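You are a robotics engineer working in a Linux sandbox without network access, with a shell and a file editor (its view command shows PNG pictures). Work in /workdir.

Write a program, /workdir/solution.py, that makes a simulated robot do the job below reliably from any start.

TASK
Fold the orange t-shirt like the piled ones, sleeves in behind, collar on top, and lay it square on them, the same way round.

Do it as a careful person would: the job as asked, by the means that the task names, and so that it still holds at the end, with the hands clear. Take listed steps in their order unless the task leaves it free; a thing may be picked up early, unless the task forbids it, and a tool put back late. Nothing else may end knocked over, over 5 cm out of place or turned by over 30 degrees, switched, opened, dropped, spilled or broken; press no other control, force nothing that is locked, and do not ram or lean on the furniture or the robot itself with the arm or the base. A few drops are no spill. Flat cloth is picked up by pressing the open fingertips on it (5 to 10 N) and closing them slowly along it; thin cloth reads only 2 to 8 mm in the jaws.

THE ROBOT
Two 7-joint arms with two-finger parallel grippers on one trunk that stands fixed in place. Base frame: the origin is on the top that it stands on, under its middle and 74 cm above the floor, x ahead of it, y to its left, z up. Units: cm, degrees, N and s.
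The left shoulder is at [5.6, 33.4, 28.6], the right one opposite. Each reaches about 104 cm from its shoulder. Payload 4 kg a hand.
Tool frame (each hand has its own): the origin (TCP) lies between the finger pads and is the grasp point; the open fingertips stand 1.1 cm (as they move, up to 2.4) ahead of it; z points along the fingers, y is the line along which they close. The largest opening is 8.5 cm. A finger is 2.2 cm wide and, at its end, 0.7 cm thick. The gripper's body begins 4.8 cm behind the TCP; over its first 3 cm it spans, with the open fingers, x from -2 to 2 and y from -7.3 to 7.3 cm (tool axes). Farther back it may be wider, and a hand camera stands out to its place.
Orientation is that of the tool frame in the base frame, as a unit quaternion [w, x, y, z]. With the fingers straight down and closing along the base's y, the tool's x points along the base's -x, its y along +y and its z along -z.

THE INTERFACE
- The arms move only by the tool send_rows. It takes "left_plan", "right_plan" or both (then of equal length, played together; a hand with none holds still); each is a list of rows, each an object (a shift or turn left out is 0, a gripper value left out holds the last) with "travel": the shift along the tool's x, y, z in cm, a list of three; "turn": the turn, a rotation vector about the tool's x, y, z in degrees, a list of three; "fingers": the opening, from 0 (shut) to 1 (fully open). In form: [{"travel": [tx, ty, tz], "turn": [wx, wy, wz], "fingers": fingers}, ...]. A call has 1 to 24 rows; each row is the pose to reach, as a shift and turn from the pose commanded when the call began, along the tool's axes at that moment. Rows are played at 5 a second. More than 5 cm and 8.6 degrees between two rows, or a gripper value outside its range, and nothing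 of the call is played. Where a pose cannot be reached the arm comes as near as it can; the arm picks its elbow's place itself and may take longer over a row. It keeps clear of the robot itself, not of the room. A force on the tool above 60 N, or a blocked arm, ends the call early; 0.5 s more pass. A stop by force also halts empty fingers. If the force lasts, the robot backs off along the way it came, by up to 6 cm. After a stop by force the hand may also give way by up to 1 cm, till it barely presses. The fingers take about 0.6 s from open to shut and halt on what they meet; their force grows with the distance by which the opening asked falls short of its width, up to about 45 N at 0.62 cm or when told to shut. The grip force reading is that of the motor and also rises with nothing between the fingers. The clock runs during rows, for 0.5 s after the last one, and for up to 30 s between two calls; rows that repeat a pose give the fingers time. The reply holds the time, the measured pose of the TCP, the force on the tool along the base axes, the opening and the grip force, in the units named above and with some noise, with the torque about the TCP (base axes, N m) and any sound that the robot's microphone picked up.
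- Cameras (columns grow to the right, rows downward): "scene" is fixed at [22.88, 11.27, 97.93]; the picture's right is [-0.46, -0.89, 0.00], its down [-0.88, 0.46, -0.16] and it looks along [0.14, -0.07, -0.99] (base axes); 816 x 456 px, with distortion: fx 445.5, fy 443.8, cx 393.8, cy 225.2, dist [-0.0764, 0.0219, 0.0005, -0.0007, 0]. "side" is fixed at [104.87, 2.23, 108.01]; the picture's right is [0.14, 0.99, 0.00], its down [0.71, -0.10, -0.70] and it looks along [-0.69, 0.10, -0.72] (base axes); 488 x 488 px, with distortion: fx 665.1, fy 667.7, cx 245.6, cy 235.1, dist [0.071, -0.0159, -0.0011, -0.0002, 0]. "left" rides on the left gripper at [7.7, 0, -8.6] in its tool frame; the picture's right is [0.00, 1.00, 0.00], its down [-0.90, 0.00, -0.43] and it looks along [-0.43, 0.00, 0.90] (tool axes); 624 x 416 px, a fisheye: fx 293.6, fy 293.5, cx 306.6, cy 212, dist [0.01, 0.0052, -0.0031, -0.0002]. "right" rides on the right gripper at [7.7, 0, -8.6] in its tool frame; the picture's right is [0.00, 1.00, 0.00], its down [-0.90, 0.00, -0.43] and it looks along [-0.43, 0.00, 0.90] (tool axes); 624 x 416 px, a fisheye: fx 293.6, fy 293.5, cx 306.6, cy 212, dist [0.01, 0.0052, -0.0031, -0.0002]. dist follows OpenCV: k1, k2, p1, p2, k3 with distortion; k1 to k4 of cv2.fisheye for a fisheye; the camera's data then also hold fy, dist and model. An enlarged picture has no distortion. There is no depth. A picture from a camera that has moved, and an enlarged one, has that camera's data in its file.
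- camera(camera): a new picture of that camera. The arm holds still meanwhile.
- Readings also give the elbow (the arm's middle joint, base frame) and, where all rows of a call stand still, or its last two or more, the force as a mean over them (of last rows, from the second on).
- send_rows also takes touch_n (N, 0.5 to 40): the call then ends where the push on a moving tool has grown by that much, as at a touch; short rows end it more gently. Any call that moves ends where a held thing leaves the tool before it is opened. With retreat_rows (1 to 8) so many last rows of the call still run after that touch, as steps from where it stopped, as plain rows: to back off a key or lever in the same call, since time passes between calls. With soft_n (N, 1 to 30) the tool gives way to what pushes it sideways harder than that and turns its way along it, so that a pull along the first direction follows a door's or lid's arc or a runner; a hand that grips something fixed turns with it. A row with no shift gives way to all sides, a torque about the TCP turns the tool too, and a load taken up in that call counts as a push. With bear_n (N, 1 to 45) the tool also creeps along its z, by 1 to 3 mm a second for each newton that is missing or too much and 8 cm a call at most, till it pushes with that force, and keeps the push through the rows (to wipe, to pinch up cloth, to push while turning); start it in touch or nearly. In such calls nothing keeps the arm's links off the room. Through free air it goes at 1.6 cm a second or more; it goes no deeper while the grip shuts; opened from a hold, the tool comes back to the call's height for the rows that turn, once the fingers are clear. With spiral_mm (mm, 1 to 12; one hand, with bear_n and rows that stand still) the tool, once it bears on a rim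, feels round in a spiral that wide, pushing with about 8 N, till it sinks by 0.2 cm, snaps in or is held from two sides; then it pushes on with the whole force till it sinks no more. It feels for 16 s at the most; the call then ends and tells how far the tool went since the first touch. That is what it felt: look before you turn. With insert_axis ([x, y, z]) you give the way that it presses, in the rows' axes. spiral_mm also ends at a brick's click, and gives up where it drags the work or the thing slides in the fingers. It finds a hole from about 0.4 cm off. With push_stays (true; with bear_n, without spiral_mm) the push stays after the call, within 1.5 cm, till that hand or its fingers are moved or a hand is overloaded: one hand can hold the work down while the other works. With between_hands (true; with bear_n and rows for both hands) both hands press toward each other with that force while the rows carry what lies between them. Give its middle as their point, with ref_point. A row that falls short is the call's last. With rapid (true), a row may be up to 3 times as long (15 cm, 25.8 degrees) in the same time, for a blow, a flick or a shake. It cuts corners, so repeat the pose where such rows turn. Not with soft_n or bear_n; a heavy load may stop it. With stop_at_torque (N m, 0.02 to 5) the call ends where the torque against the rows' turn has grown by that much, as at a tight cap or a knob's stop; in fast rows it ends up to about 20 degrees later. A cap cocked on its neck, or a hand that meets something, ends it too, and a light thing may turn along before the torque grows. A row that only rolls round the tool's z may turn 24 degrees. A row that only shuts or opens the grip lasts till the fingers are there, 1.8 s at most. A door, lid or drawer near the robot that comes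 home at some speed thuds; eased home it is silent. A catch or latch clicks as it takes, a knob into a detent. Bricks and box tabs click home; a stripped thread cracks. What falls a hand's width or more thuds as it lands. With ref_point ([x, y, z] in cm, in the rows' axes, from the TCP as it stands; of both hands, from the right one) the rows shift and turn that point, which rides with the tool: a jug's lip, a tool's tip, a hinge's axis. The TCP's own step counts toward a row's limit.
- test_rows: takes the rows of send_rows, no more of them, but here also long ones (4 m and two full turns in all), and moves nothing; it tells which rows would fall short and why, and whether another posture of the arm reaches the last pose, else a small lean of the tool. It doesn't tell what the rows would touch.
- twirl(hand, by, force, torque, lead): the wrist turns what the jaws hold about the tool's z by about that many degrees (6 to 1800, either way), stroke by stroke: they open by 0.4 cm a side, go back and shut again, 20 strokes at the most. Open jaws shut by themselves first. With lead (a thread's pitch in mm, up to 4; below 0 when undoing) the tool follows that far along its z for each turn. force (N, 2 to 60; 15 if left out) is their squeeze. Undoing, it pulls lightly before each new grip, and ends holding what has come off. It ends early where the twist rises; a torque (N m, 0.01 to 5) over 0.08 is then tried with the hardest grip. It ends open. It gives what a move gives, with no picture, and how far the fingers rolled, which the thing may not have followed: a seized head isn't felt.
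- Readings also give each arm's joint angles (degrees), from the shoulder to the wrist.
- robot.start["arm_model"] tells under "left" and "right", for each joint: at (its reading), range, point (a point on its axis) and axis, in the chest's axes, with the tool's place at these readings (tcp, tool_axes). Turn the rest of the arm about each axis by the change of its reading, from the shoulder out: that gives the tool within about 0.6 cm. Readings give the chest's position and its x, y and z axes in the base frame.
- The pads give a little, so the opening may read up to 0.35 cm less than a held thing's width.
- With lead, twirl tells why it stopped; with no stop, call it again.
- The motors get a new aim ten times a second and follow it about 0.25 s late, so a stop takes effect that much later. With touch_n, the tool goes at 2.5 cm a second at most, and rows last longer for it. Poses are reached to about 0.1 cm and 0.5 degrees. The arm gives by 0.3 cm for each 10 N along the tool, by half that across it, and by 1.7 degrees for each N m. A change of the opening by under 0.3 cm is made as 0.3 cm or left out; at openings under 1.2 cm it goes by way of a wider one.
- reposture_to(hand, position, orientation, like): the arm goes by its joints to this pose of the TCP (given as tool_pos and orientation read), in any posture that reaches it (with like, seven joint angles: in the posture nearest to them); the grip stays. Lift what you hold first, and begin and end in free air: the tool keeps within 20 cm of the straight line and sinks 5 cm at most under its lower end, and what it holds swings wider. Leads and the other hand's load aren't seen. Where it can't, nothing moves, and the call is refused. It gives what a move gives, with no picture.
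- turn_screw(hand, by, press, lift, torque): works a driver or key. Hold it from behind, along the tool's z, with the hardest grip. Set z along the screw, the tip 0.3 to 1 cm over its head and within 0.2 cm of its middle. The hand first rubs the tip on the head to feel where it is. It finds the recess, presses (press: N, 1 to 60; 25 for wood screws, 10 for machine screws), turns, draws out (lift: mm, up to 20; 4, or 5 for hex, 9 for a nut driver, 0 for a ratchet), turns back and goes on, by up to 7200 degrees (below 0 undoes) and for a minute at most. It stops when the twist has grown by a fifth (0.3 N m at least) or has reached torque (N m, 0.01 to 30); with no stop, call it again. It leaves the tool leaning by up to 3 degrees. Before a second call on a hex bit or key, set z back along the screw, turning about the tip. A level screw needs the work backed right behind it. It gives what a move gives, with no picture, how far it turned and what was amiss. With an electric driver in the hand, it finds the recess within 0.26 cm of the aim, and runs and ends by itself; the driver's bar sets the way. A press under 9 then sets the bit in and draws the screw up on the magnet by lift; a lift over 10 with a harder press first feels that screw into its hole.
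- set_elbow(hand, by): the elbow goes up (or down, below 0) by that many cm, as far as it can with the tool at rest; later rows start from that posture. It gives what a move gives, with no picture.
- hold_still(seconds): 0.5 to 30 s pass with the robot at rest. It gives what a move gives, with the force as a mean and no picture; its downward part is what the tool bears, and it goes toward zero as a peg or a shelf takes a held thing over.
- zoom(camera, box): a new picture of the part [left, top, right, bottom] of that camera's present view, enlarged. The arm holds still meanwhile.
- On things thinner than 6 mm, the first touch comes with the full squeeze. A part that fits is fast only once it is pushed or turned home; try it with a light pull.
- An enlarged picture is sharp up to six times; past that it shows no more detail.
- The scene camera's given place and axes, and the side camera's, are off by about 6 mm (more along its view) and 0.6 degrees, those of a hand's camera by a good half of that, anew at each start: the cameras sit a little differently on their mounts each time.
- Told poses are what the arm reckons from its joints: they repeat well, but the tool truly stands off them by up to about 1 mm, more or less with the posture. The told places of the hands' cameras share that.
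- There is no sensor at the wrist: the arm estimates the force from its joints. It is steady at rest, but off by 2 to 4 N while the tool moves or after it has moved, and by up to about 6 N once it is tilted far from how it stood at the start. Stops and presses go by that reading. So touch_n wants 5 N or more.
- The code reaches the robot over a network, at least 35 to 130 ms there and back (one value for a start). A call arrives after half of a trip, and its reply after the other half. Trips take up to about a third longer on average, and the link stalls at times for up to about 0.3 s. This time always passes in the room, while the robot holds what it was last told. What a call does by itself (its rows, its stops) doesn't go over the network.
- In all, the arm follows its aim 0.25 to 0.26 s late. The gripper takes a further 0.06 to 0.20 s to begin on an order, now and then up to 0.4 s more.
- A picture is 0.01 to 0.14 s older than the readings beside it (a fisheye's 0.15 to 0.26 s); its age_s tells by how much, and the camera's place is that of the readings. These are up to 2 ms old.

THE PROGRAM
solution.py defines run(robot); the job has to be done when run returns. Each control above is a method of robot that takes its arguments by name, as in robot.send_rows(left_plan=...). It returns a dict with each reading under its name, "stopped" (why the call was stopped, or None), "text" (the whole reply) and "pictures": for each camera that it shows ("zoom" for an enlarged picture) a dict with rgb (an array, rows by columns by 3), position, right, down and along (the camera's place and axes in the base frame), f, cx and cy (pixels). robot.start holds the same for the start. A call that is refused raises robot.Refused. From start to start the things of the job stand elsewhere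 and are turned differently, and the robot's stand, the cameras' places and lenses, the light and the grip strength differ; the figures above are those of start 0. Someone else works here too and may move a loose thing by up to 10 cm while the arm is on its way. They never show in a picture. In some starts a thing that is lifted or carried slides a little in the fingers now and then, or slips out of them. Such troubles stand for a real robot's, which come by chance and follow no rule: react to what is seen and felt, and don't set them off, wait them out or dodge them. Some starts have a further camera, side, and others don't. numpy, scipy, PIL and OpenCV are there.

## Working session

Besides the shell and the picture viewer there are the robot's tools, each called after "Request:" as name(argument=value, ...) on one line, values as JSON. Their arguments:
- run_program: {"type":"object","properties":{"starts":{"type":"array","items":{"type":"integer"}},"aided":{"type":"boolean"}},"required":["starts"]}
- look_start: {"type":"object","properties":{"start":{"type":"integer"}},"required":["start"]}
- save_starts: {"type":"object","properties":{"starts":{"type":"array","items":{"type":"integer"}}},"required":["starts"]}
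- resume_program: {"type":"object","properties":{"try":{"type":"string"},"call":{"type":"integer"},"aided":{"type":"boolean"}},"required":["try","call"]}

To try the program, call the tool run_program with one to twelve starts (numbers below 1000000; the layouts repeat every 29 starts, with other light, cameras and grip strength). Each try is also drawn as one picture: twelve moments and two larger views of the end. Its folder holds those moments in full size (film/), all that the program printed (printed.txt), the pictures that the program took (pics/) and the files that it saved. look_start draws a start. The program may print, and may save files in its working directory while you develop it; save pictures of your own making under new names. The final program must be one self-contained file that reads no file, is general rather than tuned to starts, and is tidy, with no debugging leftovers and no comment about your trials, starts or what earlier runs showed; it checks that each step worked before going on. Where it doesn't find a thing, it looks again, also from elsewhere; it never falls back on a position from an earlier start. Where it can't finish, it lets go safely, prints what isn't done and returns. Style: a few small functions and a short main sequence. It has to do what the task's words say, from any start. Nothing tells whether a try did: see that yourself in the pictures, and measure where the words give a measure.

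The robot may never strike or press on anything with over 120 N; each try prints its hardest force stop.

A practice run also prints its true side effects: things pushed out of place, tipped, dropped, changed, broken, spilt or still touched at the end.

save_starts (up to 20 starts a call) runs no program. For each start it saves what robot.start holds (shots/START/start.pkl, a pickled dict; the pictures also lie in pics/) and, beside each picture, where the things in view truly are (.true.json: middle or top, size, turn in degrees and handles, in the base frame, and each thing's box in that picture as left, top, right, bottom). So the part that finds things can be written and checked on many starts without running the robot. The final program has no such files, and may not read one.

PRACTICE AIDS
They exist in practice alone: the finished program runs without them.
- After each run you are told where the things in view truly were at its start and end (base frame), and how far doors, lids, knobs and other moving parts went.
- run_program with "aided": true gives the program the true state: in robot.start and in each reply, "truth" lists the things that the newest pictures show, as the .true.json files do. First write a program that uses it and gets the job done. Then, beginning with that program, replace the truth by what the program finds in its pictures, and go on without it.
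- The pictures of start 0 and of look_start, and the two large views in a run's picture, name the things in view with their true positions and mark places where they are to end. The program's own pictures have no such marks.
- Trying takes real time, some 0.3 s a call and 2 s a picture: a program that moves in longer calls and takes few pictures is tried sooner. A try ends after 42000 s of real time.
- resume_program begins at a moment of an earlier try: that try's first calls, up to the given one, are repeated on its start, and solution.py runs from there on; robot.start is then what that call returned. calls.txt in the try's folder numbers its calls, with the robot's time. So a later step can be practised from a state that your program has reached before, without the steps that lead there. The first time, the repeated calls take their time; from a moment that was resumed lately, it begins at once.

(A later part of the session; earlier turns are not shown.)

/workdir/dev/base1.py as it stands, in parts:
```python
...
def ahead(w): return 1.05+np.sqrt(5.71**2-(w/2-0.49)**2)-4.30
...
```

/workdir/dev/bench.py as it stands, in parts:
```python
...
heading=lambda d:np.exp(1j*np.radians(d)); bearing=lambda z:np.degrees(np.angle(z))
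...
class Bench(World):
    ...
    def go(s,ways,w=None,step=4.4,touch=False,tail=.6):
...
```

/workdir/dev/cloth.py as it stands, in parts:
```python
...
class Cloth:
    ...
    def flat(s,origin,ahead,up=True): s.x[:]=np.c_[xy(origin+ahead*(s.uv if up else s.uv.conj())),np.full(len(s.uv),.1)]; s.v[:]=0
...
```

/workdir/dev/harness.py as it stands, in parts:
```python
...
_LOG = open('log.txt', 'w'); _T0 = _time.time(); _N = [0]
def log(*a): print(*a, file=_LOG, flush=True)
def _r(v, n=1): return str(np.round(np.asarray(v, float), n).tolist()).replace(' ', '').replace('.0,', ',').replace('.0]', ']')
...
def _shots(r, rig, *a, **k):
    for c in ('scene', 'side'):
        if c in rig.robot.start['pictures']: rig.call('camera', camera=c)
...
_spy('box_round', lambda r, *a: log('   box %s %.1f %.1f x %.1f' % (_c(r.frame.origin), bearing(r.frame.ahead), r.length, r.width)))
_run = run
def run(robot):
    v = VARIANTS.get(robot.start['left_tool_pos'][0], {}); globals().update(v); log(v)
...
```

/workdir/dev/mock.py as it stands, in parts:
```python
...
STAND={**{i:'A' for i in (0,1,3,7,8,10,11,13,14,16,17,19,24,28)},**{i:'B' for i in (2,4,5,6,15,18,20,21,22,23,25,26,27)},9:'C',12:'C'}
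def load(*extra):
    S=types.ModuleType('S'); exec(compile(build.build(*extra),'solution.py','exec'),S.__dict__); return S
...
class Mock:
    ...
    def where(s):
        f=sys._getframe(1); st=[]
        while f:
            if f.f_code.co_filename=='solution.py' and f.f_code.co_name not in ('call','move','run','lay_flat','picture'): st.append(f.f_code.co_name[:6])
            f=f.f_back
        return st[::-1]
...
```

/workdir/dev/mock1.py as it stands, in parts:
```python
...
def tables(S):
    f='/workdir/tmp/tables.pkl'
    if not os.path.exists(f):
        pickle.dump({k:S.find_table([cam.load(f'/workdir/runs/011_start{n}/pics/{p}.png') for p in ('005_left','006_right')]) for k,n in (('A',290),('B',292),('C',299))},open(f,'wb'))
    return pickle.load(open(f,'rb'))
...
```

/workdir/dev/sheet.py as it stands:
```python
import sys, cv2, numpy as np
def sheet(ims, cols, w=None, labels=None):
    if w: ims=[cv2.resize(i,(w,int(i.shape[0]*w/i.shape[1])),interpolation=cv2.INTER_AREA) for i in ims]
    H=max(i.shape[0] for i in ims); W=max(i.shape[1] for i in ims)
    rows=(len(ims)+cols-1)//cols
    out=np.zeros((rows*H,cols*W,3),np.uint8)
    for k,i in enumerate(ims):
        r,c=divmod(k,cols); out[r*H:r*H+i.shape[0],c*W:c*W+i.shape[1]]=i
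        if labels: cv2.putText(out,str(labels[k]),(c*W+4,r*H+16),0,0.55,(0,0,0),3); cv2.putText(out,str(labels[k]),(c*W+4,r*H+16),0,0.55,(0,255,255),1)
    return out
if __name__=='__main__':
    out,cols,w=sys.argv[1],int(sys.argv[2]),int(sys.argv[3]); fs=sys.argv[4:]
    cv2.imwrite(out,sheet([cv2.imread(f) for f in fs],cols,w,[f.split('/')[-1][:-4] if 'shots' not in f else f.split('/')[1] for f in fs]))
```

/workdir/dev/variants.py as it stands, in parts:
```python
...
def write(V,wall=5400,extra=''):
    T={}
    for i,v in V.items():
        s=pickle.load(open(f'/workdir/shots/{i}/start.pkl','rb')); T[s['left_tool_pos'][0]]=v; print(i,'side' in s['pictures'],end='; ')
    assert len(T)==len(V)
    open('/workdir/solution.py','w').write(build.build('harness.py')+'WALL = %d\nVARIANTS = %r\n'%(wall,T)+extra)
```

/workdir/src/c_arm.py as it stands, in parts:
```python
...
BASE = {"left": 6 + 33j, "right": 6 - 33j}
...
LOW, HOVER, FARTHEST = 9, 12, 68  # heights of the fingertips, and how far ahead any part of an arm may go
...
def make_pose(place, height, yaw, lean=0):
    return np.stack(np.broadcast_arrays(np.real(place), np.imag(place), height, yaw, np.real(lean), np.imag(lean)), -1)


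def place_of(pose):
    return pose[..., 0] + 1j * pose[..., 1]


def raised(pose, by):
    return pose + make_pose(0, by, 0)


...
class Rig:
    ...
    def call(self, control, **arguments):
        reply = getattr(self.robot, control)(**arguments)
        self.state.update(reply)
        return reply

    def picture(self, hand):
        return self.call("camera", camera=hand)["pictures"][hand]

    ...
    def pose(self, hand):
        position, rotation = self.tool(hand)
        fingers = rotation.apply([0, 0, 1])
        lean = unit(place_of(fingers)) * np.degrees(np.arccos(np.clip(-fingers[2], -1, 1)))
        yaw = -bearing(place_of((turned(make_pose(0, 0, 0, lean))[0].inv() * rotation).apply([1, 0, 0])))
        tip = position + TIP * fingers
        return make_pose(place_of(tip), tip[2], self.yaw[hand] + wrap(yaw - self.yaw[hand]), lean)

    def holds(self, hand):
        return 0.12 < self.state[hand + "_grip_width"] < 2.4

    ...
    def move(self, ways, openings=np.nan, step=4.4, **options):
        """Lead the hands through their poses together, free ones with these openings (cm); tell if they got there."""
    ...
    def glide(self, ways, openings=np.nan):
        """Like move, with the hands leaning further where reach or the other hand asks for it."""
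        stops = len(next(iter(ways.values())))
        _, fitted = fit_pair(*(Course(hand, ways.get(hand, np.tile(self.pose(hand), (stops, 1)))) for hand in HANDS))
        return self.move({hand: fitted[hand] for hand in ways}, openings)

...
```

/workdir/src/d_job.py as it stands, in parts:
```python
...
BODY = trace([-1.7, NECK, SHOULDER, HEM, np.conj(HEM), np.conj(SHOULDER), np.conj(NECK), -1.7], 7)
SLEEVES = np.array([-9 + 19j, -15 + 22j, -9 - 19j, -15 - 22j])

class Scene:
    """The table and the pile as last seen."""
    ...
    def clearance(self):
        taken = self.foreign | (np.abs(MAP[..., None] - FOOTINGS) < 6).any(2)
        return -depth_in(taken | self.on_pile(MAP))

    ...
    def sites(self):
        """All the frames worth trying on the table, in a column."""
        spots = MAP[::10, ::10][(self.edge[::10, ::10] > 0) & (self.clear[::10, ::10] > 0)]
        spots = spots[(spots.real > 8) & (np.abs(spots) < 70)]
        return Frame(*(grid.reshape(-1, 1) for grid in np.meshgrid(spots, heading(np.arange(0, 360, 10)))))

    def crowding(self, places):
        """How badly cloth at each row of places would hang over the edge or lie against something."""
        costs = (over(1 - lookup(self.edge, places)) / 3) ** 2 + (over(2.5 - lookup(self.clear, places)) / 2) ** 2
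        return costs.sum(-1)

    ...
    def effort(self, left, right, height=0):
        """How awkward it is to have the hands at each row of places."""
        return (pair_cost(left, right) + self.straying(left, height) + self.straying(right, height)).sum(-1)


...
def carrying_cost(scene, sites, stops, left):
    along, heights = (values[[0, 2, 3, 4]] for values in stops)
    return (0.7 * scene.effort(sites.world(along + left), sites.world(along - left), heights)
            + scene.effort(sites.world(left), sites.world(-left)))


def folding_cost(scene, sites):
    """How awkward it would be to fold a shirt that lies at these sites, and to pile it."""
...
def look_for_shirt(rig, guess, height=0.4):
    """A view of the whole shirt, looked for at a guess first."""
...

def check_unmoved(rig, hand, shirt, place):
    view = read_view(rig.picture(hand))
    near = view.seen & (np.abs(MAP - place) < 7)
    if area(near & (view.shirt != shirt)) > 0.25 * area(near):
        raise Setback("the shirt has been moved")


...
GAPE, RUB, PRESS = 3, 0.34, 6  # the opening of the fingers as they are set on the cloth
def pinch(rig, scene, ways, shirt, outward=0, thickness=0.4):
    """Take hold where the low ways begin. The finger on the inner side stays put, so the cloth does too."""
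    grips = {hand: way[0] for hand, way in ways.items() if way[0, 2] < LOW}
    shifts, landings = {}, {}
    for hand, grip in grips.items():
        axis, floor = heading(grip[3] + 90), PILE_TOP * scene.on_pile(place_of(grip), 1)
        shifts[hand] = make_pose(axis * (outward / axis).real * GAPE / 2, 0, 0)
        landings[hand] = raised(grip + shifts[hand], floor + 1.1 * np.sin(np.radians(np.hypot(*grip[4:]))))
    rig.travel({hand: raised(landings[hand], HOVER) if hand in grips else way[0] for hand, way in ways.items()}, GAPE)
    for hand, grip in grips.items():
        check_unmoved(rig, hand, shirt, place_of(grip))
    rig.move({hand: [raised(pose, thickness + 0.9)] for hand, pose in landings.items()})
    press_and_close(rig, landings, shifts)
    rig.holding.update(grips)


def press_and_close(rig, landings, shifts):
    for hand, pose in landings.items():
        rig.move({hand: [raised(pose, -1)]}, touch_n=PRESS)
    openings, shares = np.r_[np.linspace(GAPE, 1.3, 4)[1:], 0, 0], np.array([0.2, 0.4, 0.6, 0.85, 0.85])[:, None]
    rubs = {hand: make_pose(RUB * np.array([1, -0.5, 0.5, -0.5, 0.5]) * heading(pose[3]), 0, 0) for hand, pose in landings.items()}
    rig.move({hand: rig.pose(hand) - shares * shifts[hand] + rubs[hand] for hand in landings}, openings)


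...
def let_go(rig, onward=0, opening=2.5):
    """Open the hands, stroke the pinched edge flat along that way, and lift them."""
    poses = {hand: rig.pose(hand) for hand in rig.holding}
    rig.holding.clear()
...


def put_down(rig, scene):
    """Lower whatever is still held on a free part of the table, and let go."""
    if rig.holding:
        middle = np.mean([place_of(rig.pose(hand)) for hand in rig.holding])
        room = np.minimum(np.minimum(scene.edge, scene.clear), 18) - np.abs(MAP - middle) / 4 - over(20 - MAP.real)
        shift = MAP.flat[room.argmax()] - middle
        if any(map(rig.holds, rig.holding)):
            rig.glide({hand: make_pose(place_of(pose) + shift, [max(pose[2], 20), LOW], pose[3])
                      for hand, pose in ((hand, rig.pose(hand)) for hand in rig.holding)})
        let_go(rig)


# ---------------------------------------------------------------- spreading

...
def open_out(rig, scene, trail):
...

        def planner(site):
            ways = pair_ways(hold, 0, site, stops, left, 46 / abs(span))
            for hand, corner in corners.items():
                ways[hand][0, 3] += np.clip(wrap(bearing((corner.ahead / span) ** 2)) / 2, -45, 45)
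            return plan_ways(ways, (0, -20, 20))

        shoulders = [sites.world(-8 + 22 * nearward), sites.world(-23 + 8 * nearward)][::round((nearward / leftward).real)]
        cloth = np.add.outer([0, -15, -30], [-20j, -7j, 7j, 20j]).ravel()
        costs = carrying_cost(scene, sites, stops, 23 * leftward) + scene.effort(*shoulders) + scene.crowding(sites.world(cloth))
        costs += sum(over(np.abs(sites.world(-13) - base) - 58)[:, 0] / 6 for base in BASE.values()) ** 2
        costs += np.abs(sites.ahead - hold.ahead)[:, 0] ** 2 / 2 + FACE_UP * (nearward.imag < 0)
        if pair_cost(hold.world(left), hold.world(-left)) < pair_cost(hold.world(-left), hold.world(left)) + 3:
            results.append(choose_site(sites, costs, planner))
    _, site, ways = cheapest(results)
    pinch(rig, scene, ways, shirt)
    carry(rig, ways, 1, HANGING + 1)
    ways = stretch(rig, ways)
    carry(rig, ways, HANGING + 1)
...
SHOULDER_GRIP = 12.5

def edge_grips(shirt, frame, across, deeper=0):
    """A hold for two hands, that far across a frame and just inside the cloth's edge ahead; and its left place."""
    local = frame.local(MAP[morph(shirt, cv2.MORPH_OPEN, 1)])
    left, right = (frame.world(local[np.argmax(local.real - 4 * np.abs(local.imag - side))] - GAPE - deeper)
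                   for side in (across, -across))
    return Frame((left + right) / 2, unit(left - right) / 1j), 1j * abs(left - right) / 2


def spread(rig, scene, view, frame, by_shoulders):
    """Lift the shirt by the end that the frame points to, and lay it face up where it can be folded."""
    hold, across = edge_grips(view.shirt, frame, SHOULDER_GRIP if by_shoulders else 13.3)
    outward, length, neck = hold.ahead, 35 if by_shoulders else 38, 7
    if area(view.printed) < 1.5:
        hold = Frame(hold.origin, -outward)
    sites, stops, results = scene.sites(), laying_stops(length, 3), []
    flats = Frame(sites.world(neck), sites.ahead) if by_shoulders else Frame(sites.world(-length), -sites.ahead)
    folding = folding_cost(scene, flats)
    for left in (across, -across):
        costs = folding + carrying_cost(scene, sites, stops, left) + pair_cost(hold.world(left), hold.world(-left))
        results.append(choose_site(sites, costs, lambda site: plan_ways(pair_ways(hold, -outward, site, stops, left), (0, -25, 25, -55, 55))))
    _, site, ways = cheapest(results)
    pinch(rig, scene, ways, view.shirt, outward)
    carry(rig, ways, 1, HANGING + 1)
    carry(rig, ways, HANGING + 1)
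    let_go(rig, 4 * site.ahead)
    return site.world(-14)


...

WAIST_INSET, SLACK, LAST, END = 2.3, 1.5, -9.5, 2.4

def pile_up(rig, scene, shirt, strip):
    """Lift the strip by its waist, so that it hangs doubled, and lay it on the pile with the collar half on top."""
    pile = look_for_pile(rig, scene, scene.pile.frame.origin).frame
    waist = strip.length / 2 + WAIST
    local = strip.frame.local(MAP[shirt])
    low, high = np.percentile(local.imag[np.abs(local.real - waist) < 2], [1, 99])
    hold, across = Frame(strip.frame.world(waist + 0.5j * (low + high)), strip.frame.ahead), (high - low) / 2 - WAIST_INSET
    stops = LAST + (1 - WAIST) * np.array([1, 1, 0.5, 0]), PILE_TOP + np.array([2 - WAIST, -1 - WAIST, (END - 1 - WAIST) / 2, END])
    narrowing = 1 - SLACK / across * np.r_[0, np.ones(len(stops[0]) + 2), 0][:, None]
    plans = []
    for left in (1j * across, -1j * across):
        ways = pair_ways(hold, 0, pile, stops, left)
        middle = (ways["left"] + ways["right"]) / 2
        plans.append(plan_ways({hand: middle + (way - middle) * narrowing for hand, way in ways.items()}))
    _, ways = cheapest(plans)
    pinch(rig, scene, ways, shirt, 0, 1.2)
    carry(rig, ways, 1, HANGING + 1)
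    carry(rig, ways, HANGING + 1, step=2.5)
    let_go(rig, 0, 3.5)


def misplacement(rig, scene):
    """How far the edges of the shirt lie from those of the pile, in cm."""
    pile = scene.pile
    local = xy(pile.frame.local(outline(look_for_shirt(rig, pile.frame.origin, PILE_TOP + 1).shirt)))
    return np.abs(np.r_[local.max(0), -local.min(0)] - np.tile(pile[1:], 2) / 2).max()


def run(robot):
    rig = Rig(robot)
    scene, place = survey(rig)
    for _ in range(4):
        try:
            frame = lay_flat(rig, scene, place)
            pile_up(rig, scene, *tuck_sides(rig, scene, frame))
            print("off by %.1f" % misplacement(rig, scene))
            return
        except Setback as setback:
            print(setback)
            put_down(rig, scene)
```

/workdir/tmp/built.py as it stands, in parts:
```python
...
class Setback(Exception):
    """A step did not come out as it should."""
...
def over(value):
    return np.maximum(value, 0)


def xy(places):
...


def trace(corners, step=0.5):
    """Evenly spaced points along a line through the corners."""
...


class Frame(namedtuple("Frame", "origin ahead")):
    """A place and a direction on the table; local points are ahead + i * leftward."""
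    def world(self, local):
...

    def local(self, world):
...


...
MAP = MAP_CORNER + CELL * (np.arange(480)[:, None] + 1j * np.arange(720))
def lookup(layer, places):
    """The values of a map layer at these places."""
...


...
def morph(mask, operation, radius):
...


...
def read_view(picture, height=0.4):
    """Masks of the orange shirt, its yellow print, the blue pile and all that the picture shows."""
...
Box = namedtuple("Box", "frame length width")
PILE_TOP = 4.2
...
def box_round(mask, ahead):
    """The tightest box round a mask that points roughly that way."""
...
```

```bash
cd /workdir; python3 - <<'E'
import re
s=open('src/d_job.py').read()
s=s.replace('''    press_and_close(rig, landings, shifts)
    rig.holding.update(grips)
''','''    press_and_close(rig, landings, shifts)
    rig.holding.update(grips)
    if not all(map(rig.holds, grips)):
        raise Setback("the fingers caught no cloth")
''')
a=s.index('def put_down'); b=s.index('# ---------------------------------------------------------------- spreading')
s=s[:a]+'''def put_down(rig, scene):
    """Lower whatever is still held on a free part of the table, and let go."""
    poses = {hand: rig.pose(hand) for hand in rig.holding}
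    places = [place_of(pose) for hand, pose in poses.items() if rig.holds(hand) and pose[2] > LOW]
    if places:
        room = np.minimum(np.minimum(scene.edge, scene.clear), 20) - np.abs(MAP - np.mean(places)) / 6 - over(22 - MAP.real)
        shift = np.array([0, 1, 1]) * (MAP.flat[room.argmax()] - np.mean(places))
        rig.glide({hand: make_pose(place_of(pose) + shift, [48, 48, LOW], pose[3]) for hand, pose in poses.items()})
    if poses:
        let_go(rig)


'''+s[b:]
s=s.replace('''def misplacement(''','''def take_off(rig, scene):
    """Lift the shirt from the pile by the top layer at its shoulders, and spread it again."""
    view = look_for_shirt(rig, scene.pile.frame.origin, PILE_TOP + 1)
    return spread(rig, scene, view, box_round(view.shirt, scene.pile.frame.ahead).frame, True, 6.5, 1.5, True)


def misplacement(''')
s=s.replace('''def spread(rig, scene, view, frame, by_shoulders):''','''def spread(rig, scene, view, frame, by_shoulders, across=None, deeper=0, folded=False):''')
s=s.replace('''edge_grips(view.shirt, frame, SHOULDER_GRIP if by_shoulders else 13.3)''','''edge_grips(view.shirt, frame, across or (SHOULDER_GRIP if by_shoulders else 13.3), deeper)''')
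s=s.replace('''    pinch(rig, scene, ways, view.shirt, outward)
''','''    pinch(rig, scene, ways, view.shirt, outward, 2.5 if folded else 0.4)
''')
s=s.replace('''            print("off by %.1f" % misplacement(rig, scene))
            return
''','''            print("off by %.1f" % misplacement(rig, scene))
            if not AGAIN:
                return
            place = take_off(rig, scene)
''')
s=s.replace('def run(robot):','AGAIN = False\n\n\ndef run(robot):')
s=s.replace('''def check_unmoved(rig, hand, shirt, place):
    view = read_view(rig.picture(hand))''','''def check_unmoved(rig, hand, shirt, place, height):
    view = read_view(rig.picture(hand), height)''')
s=s.replace('''        check_unmoved(rig, hand, shirt, place_of(grip))''','''        check_unmoved(rig, hand, shirt, place_of(grip), landings[hand][2] + 0.4)''')
open('src/d_job.py','w').write(s)
E
python3 dev/mock.py 0 10 11 3 STOP="'tuck_sides'" V=1 TMAX=330
```

```text
10 A BAD z-3.4 L47.5 W46.3 s16.0 e[-6.8,31.4,40.6,-13.2] top0.46 t227 act127 cpu5 wall27 |draw_o 3/0 l@[-15+20j] |open_o 7/0 l@[-35-15j-35-10j] r@[-20+20j-15+20j-15+25j] |draw_o 7/2 l@[-40-15j-40-10j-35-15j] |open_o 7/0 l@[-10+15j-10+20j] r@[-40-15j-40-10j-35-15j] |spread 29/0 l@[-15+20j-5+10j-5+15j] r@[-5-15j-5-10j] |spread 26/0 l@[-5+10j-5+15j] r@[-5-15j] |spread 27/0 l@[-10+15j-5+15j] r@[-10-15j-10-10j-5-15j] |spread 26/0 l@[-40-15j-35-15j-35-10j] r@[-40+10j-40+15j] <FLAT> <TMAX> 
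11 A BAD z-1.0 L42.8 W44.1 s14.2 e[-3.1,23.0,40.3,-15.1] top0.36 t123 act53 cpu4 wall23 |draw_o 2/0 l@[-15+15j-15+20j-10+15j] |open_o 8/0 l@[-15-20j-15-15j] r@[-15+20j-15+25j-10+20j] |spread 25/0 r@[-40+15j] <the fingers caught no cloth> |spread 25/0 r@[-40+15j] <the fingers caught no cloth> |spread 25/0 r@[-40+15j-35+15j] <the fingers caught no cloth> |spread 25/0 r@[-40+15j] <the fingers caught no cloth> 
0 A BAD z0.6 L41.0 W37.2 s22.9 e[14.0,4.1,29.3,-11.0] top0.05 t331 act189 cpu6 wall65 |draw_o 4/0 l@[-15+20j] |open_o 18/1 l@[-40-10j-35-15j-30-15j] r@[-15+20j-10+20j] |draw_o 10/0 r@[-40-15j-40-10j-35-15j] |open_o 18/1 l@[-10+10j-5+10j] r@[-40-10j] |draw_o 6/0 l@[-5+10j-0+10j] |open_o 18/1 l@[-40-10j-35-15j-35-10j] r@[-5+10j-5+15j] |draw_o 3/0 l@[-15+20j-15+25j-10+20j] |open_o 17/1 l@[-40-10j-35-15j-35-10j] r@[-15+20j-15+25j-10+20j] |draw_o 10/1 l@[-40-15j-40-10j-35-15j] |open_o 1 
3 A BAD z-3.9 L44.4 W43.9 s16.0 e[7.2,14.3,45.4,-20.3] top0.46 t97 act45 cpu2 wall24 |draw_o 3/0 l@[-15+20j-10+20j] |open_o 6/0 l@[-15-20j-10-20j] r@[-20+20j-15+20j-10+20j] |spread 14/0 l@[-40-15j] r@[-40+15j] <FLAT> <TMAX> 
```

View /workdir/tmp/a.png

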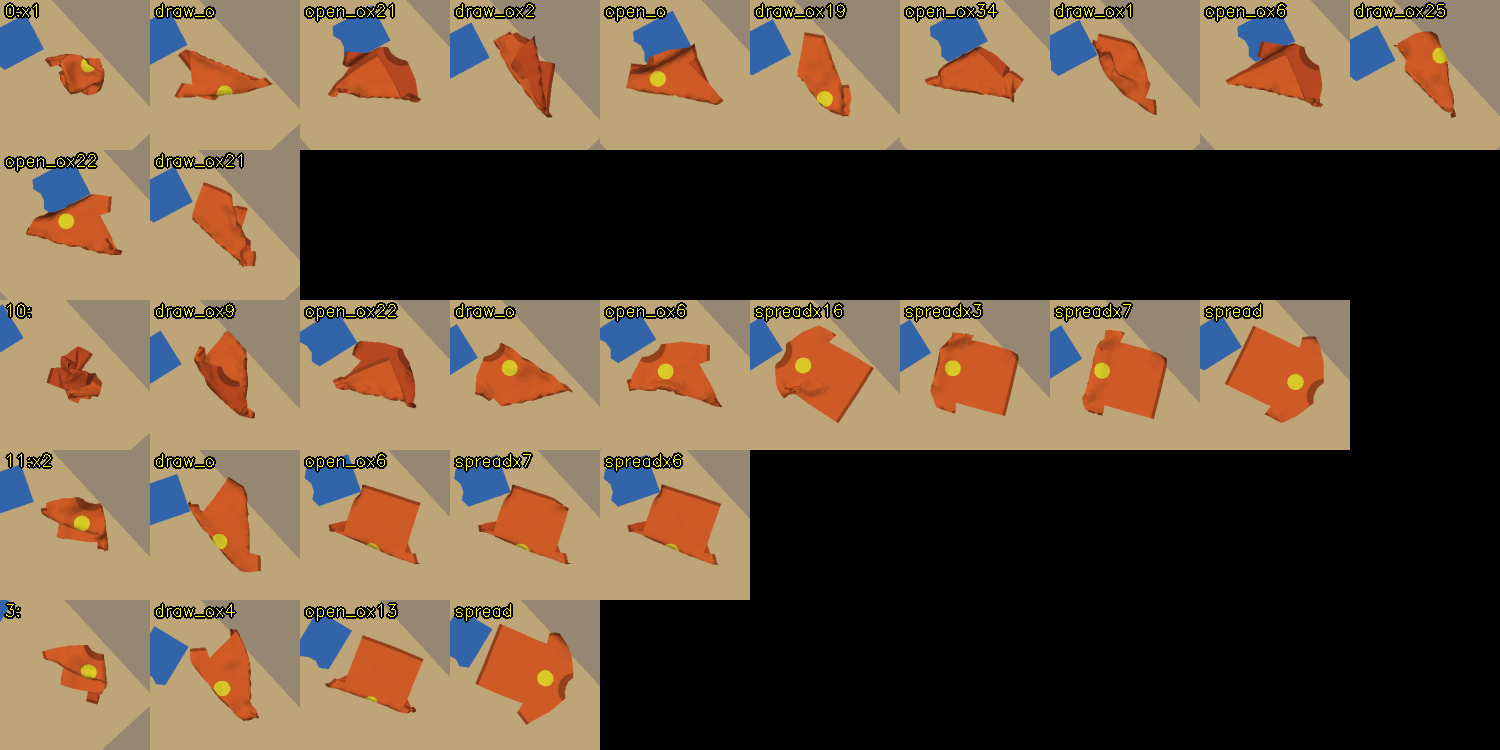

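```bash
cd /workdir; cat > tmp/m1.py <<'E'
import sys; sys.path.insert(0,'/workdir/dev')
from mock import *
S=load(); ims=[]; labs=[]
for i in [int(a) for a in sys.argv[1:]]:
    tr=json.load(open(f'/workdir/shots/{i}/pics/000_scene.true.json'))['things']; b=[t for t in tr if 'blue' in t['name']][0]
    top,foreign=pickle.load(open('/workdir/tmp/tables.pkl','rb'))[STAND[i]]; S.find_table=lambda p:(top,foreign)
    sc=S.Scene([]); sc.pile=S.Box(S.Frame(complex(*b['centre'][:2]),heading(b['yaw']+90)),22,18); sc.clear=sc.clearance()
    im=np.where(top[...,None],np.uint8([120,165,190]),np.uint8([90,90,90])); im[sc.clear<0]=(170,100,50)
    px=lambda z:np.rint(xy((np.asarray(z)-S.MAP_CORNER)*4)[...,::-1]).astype(np.int32)
    for B in S.BASE.values():
        for r in (20,30,63): cv2.circle(im,tuple(px(B).tolist()),4*r,(0,0,0),1)
    T=sc.sites(); c=S.folding_cost(sc,T); j=c.argmin(); F=S.Frame(T.origin[j,0],T.ahead[j,0])
    half=[-1.7,S.NECK,S.SHOULDER,S.CUFF,-18.6+20.3j,S.ARMPIT,S.HEM]; cv2.polylines(im,[px(F.world(np.r_[half,np.conj(half[::-1])]))],True,(0,0,255),2)
    p=sc.pile.frame; cv2.arrowedLine(im,tuple(px(p.origin).tolist()),tuple(px(p.world(10)).tolist()),(255,255,255),2)
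    ims.append(im[::-1,::-1].copy()); labs.append('%d %.1f'%(i,c[j]))
cv2.imwrite('/workdir/tmp/a.png',sheet(ims,3,500,labs))
E
python3 tmp/m1.py 0 11 10 21 26 4 9 12 5
```

```text
(no output)
```

View /workdir/tmp/a.png

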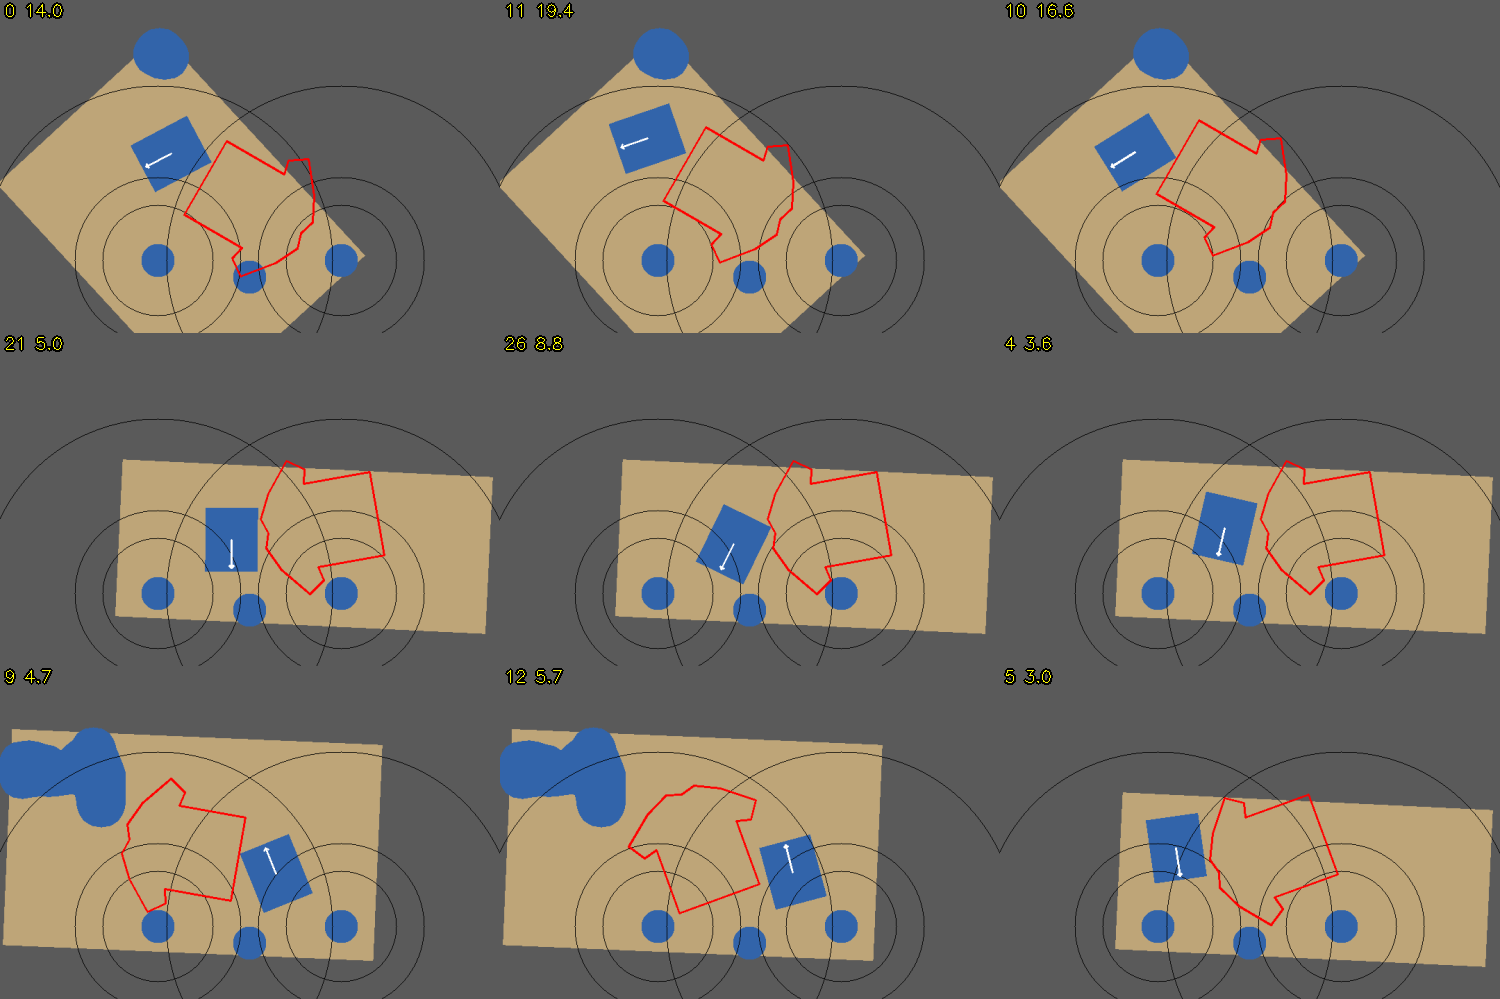

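```bash
cd /workdir; python3 - <<'E'
s=open('src/d_job.py').read()
s=s.replace('''        rig.move({hand: [raised(pose, -1)]}, touch_n=PRESS)''','''        rig.move({hand: [raised(pose, -pose[2] - 1)]}, touch_n=PRESS)''')
s=s.replace('''        cloth = np.add.outer([0, -15, -30], [-20j, -7j, 7j, 20j]).ravel()
        costs = carrying_cost(scene, sites, stops, 23 * leftward) + scene.effort(*shoulders) + scene.crowding(sites.world(cloth))
''','''        cloth = ASLANT.real + nearward * ASLANT.imag
        costs = carrying_cost(scene, sites, stops, 23 * leftward) + scene.effort(*shoulders) + scene.crowding(sites.world(cloth))
''')
s=s.replace('''SLEEVES = np.array''','''ASLANT = trace([22j, -14 + 21j, -26 + 12j, -31 - 1j, -30 - 15j, -21 - 17j, -22j], 7)  # held by a cuff and the far hem corner
SLEEVES = np.array''')
s=s.replace('''def edge_grips(shirt, frame, across, deeper=0):''','''def edge_grips(scene, shirt, frame, across, deeper=0):''')
s=s.replace('''    local = frame.local(MAP[morph(shirt, cv2.MORPH_OPEN, 1)])
    left, right = (frame.world(local[np.argmax(local.real - 4 * np.abs(local.imag - side))] - GAPE - deeper)
''','''    local = frame.local(MAP[morph(shirt, cv2.MORPH_OPEN, 1)])
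    score = local.real - 1.5 * over(3 - np.abs(lookup(scene.clear, frame.world(local - 1)))) ** 2
    left, right = (frame.world(local[np.argmax(score - 4 * np.abs(local.imag - side))] - GAPE - deeper)
''')
s=s.replace('edge_grips(view.shirt, frame,','edge_grips(scene, view.shirt, frame,')
open('src/d_job.py','w').write(s)
E
python3 dev/mock.py 0 10 11 14 16 17 STOP="'tuck_sides'" TMAX=300
```

```text
0 A BAD z-2.3 L43.5 W43.9 s13.5 e[-5.5,26.0,38.1,-13.1] top0.50 t95 act55 cpu2 wall19 |draw_o 4/0 |open_o 15/0 |spread 26/1 <FLAT> <TMAX> 
11 A BAD z-3.7 L46.0 W46.9 s15.2 e[-11.3,34.4,37.8,-9.8] top0.47 t95 act46 cpu2 wall19 |draw_o 2/0 |open_o 3/0 |spread 25/0 <FLAT> <TMAX> 
10 A BAD z41.6 L36.0 W15.4 s9.5 e[-23.5,36.6,29.0,-32.5] top0.01 t301 act178 cpu8 wall42 |draw_o 3/0 |open_o 4/0 |draw_o 2/0 |open_o 4/1 |spread 25/0 |draw_o 3/0 |open_o 4/0 |draw_o 2/0 |open_o 4/0 |spread 26/0 |spread 26/0 |spread 32/0 <TMAX> 
14 A BAD z-3.7 L41.4 W42.1 s15.4 e[17.5,1.0,43.0,-19.7] top0.48 t170 act92 cpu4 wall28 |draw_o 2/0 |open_o 7/0 |spread 12/0 |spread 12/0 |spread 12/0 |spread 15/0 <FLAT> <TMAX> 
16 A BAD z35.9 L27.9 W27.3 s6.1 e[-39.7,44.7,44.8,-36.5] top0.54 t303 act173 cpu10 wall39 |draw_o 4/0 |open_o 15/0 |spread 30/1 |spread 36/0 |spread 36/0 |spread 36/0 |spread 29/1 |spread 36/0 |spread 35/0 |spread 33/0 <the shirt would not lie flat> |spread 28/0 |spread 26/1 <TMAX> 
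17 A BAD z-3.6 L37.5 W45.5 s16.4 e[-3.6,18.2,40.6,-14.0] top0.49 t126 act63 cpu3 wall26 |draw_o 5/0 |open_o 11/4 |spread 28/0 |spread 27/1 <FLAT> <TMAX> 
```

View /workdir/tmp/a.png

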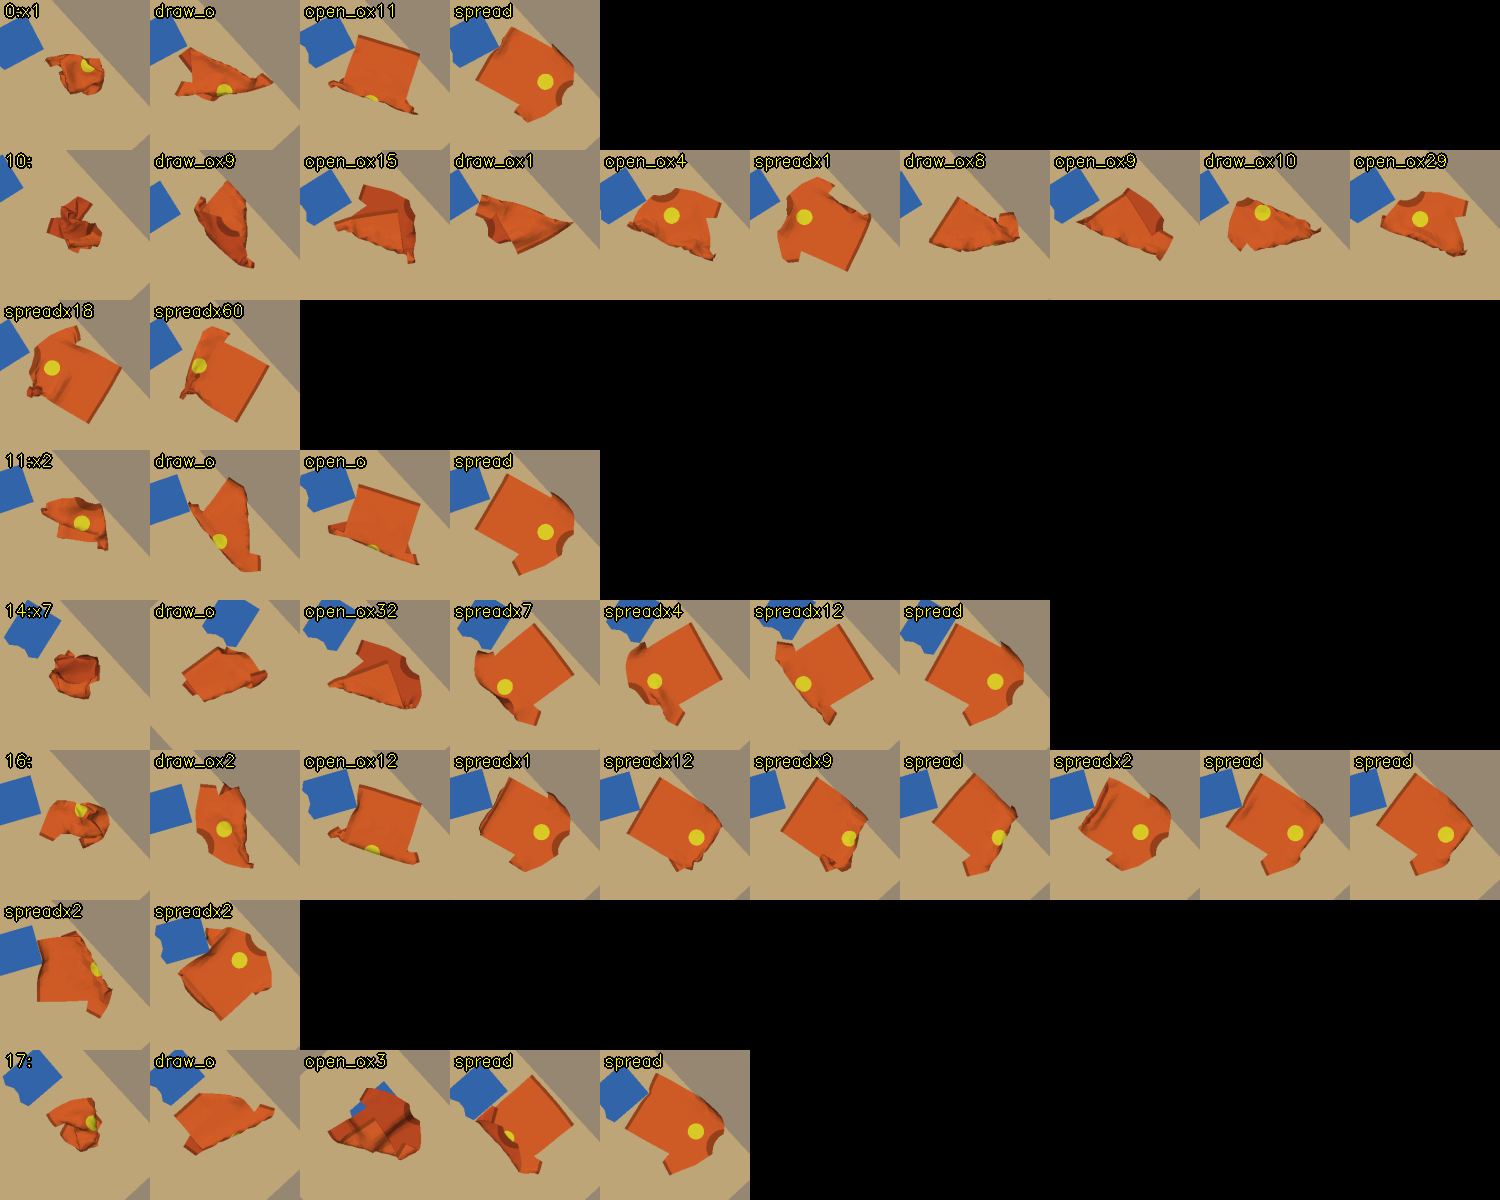

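```bash
cd /workdir; python3 - <<'E'
s=open('dev/harness.py').read()
s=s.replace('''_run = run
''','''_pile_up = pile_up
WAISTS = []
def pile_up(rig, *a):
    v = WAISTS.pop(0) if WAISTS else {}; old = {k: globals()[k] for k in v}; globals().update(v); log('   WAIST', v)
    try: _pile_up(rig, *a)
    finally: globals().update(old)
    _shots(None, rig); log('   ALL', rig.call('camera', camera='scene').get('truth'))
_print = print
def print(*a, **k):
    _print(*a, **k)
    if not k: log('   PRINT', *a)
_run = run
''')
s=s.replace("def log(*a): print(*a, file=_LOG, flush=True)","def log(*a): _LOG.write(' '.join(map(str, a)) + '\\n'); _LOG.flush()")
open('dev/harness.py','w').write(s)
E
python3 dev/mock.py 6 12 begin="'flat'" AGAIN=True WAIST_INSET=1.0 TMAX=190 V=1 cols=8
```

```text
12 C BAD z-0.8 L43.9 W45.0 s16.2 e[32.3,-11.4,38.9,-12.8] top0.43 t192 act91 cpu6 wall32 |tuck 1/0 l@[-5+5j-5+10j] r@[-40+5j-40+10j] |tuck 0/0 l@[-5-10j-5-5j] r@[-40-10j-40-5j] |pile_u 7/0 l@[-25+5j-25+10j] r@[-25-10j-25-5j] <off by 4.3> |spread 14/0 l@[-10+5j-5+5j-5+10j] r@[-10-5j-5-10j-5-5j] |draw_o 1/0 r@[-40+10j-40+15j] |open_o 1/0 l@[-40+10j-40+15j] r@[-15-20j-10-20j] |spread 11/0 l@[-5+10j-5+15j] r@[-10-15j-5-15j] <TMAX> 
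6 B BAD z-1.6 L36.3 W36.2 s11.9 e[8.6,4.8,39.8,-22.5] top0.37 t192 act103 cpu5 wall36 |tuck 1/0 l@[-5+5j-5+10j] r@[-40+5j-40+10j] |tuck 0/0 l@[-5-10j-5-5j] r@[-40-10j] |pile_u 6/0 l@[-25-10j-25-5j] r@[-25+5j-25+10j] <off by 4.4> |spread 23/0 l@[-10-5j-5-10j-5-5j] r@[-10+10j-5+5j-5+10j] |draw_o 1/0 r@[-5+5j-0+5j] |open_o 13/1 l@[-40-10j-35-10j] r@[-5+0j-5+5j-5+10j] |draw_o 4/0 l@[-40-10j] <TMAX> 
      s:look_f/look_a/travel=8#86r[22,-32,46,2,2,0]
```

View /workdir/tmp/a.png

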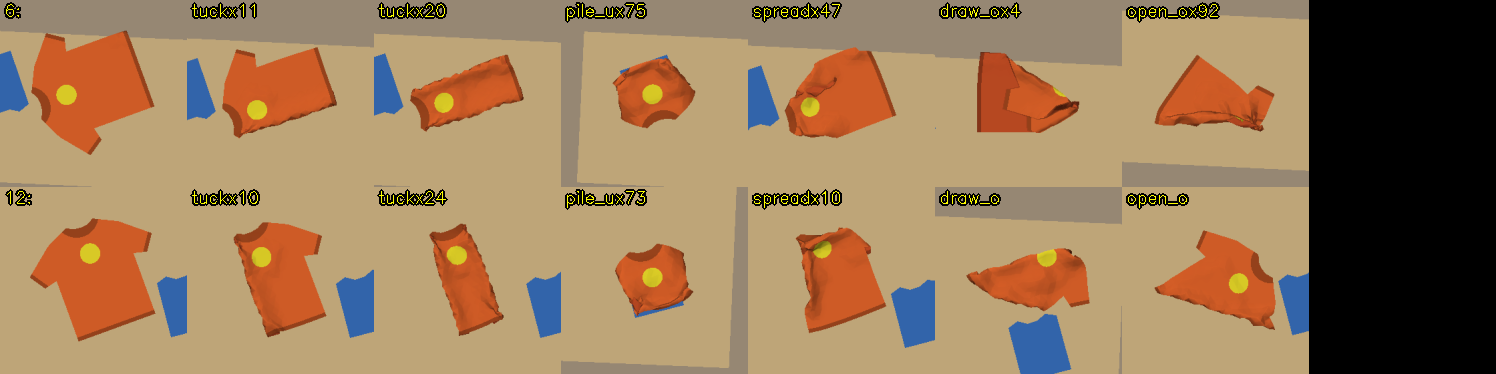

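```bash
cd /workdir; python3 - <<'E'
s=open('src/d_job.py').read()
s=s.replace('''{hand: middle + (way - middle) * narrowing for hand, way in ways.items()}))''','''{hand: middle + (way - middle) * narrowing + make_pose(0, 0, WAIST_TWIST) for hand, way in ways.items()}, (0,)))''')
s=s.replace('WAIST_INSET, SLACK, LAST, END = 2.3, 1.5, -9.5, 2.4','WAIST_INSET, SLACK, LAST, END, WAIST_TWIST = 2.3, 1.5, -9.5, 2.4, 0')
open('src/d_job.py','w').write(s)
E
python3 dev/mock.py 6 12 1 3 begin="'flat'" WAIST_INSET=1.5 WAIST_TWIST=90 GAPE=4 TMAX=190 V=1 cols=8
```

```text
12 C BAD z4.6 L26.2 W21.0 s1.0 e[1.8,1.5,0.3,1.9] top0.93 t90 act33 cpu2 wall10 |tuck 1/0 l@[-5+5j-5+10j] r@[-40+5j-40+10j] |tuck 0/0 l@[-5-10j-5-5j] r@[-40-10j-40-5j] |pile_u 7/0 l@[-25+5j-25+10j-25+15j] r@[-25-15j-25-10j-25-5j] <off by 1.9> 
6 B BAD z5.1 L25.2 W22.3 s1.5 e[0.7,1.6,1.5,1.9] top0.95 t96 act35 cpu2 wall11 |tuck 1/0 l@[-5+5j-5+10j] r@[-40+5j-40+10j] |tuck 0/0 l@[-5-10j-5-5j] r@[-40-10j-40-5j] |pile_u 12/1 l@[-25-15j-25-10j-25-5j] r@[-25+5j-25+10j-25+15j] <off by 1.6> 
1 A BAD z5.1 L24.6 W24.6 s1.6 e[0.8,0.9,3.2,2.5] top0.89 t87 act36 cpu2 wall12 |tuck 0/0 l@[-40+5j-40+10j] r@[-5+5j-5+10j] |tuck 1/0 l@[-40-10j-40-5j] r@[-5-10j-5-5j] |pile_u 6/0 l@[-25-15j-25-10j-25-5j] r@[-25+5j-25+10j-25+15j] <off by 2.7> 
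3 A BAD z3.4 L24.9 W23.5 s1.3 e[0.9,1.0,2.2,2.3] top0.96 t89 act35 cpu2 wall20 |tuck 0/0 l@[-40+5j-40+10j] r@[-5+5j-5+10j] |tuck 1/0 l@[-40-10j-40-5j] r@[-5-10j-5-5j] |pile_u 7/0 l@[-25-15j-25-10j-25-5j] r@[-25+5j-25+10j-25+15j] <off by 2.0> 
```

View /workdir/tmp/a.png

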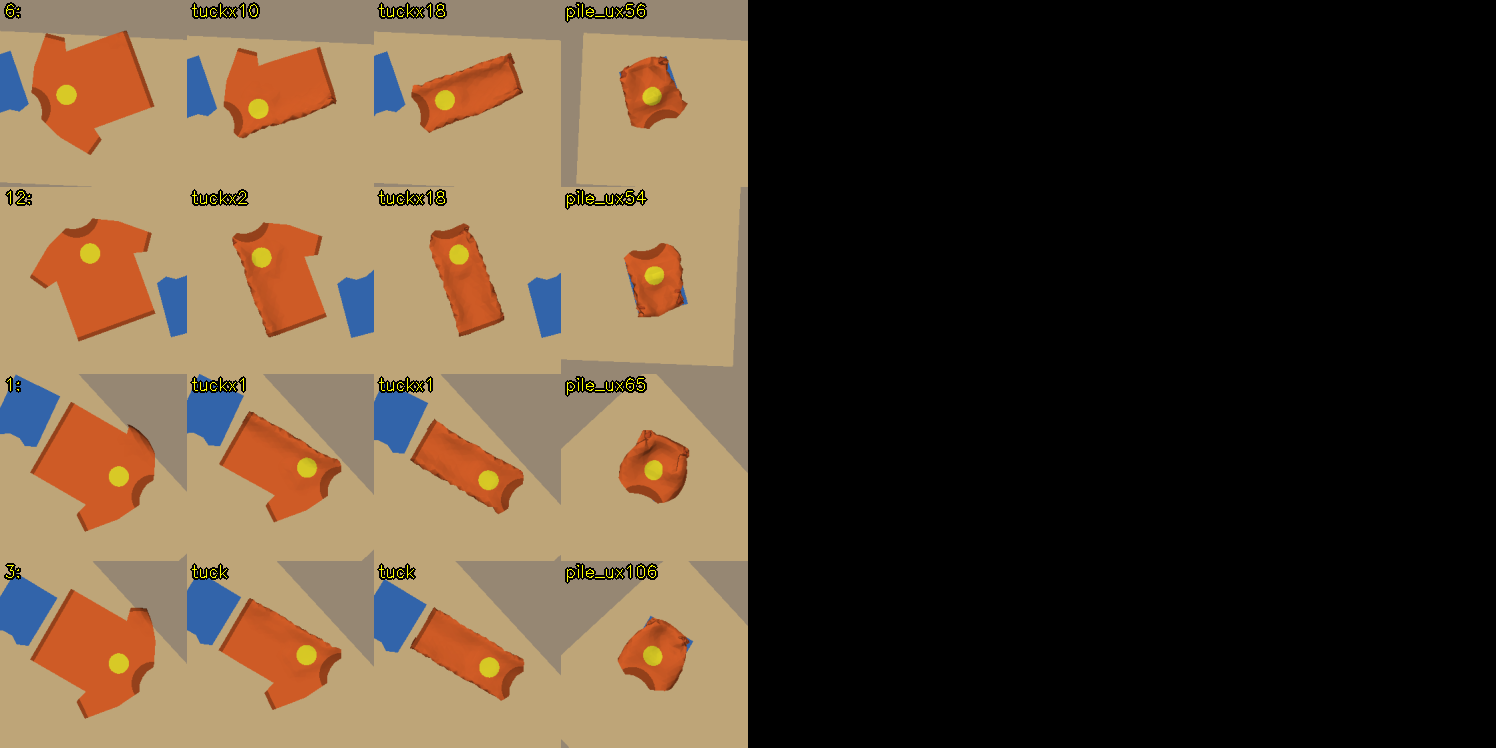

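```bash
cd /workdir; cat > tmp/v.py <<'E'
import sys; sys.path.insert(0,'/workdir/dev'); from variants import write
W=lambda i,p,g=3,t=0,**k:dict(WAISTS=[dict(WAIST_INSET=i,PRESS=p,GAPE=g,WAIST_TWIST=t)]*3,**k)
write({3:W(1.0,6),13:W(1.5,6,4,90),6:W(1.3,10,STROKE=1),18:W(1.6,8,4.5,90),25:W(2.3,10,4.5),12:W(1.6,8,4,STROKE=1)},6000)
E
python3 tmp/v.py; python3 -c "import ast;ast.parse(open('solution.py').read())"; cp solution.py tmp/sol_b3.py
```

```text
3 True; 13 True; 6 True; 18 True; 25 True; 12 True; Traceback (most recent call last):
  File "/workdir/tmp/v.py", line 3, in <module>
    write({3:W(1.0,6),13:W(1.5,6,4,90),6:W(1.3,10,STROKE=1),18:W(1.6,8,4.5,90),25:W(2.3,10,4.5),12:W(1.6,8,4,STROKE=1)},6000)
    ~~~~~^^^^^^^^^^^^^^^^^^^^^^^^^^^^^^^^^^^^^^^^^^^^^^^^^^^^^^^^^^^^^^^^^^^^^^^^^^^^^^^^^^^^^^^^^^^^^^^^^^^^^^^^^^^^^^^^^^^^
  File "/workdir/dev/variants.py", line 6, in write
    assert len(T)==len(V)
           ^^^^^^^^^^^^^^
AssertionError
```

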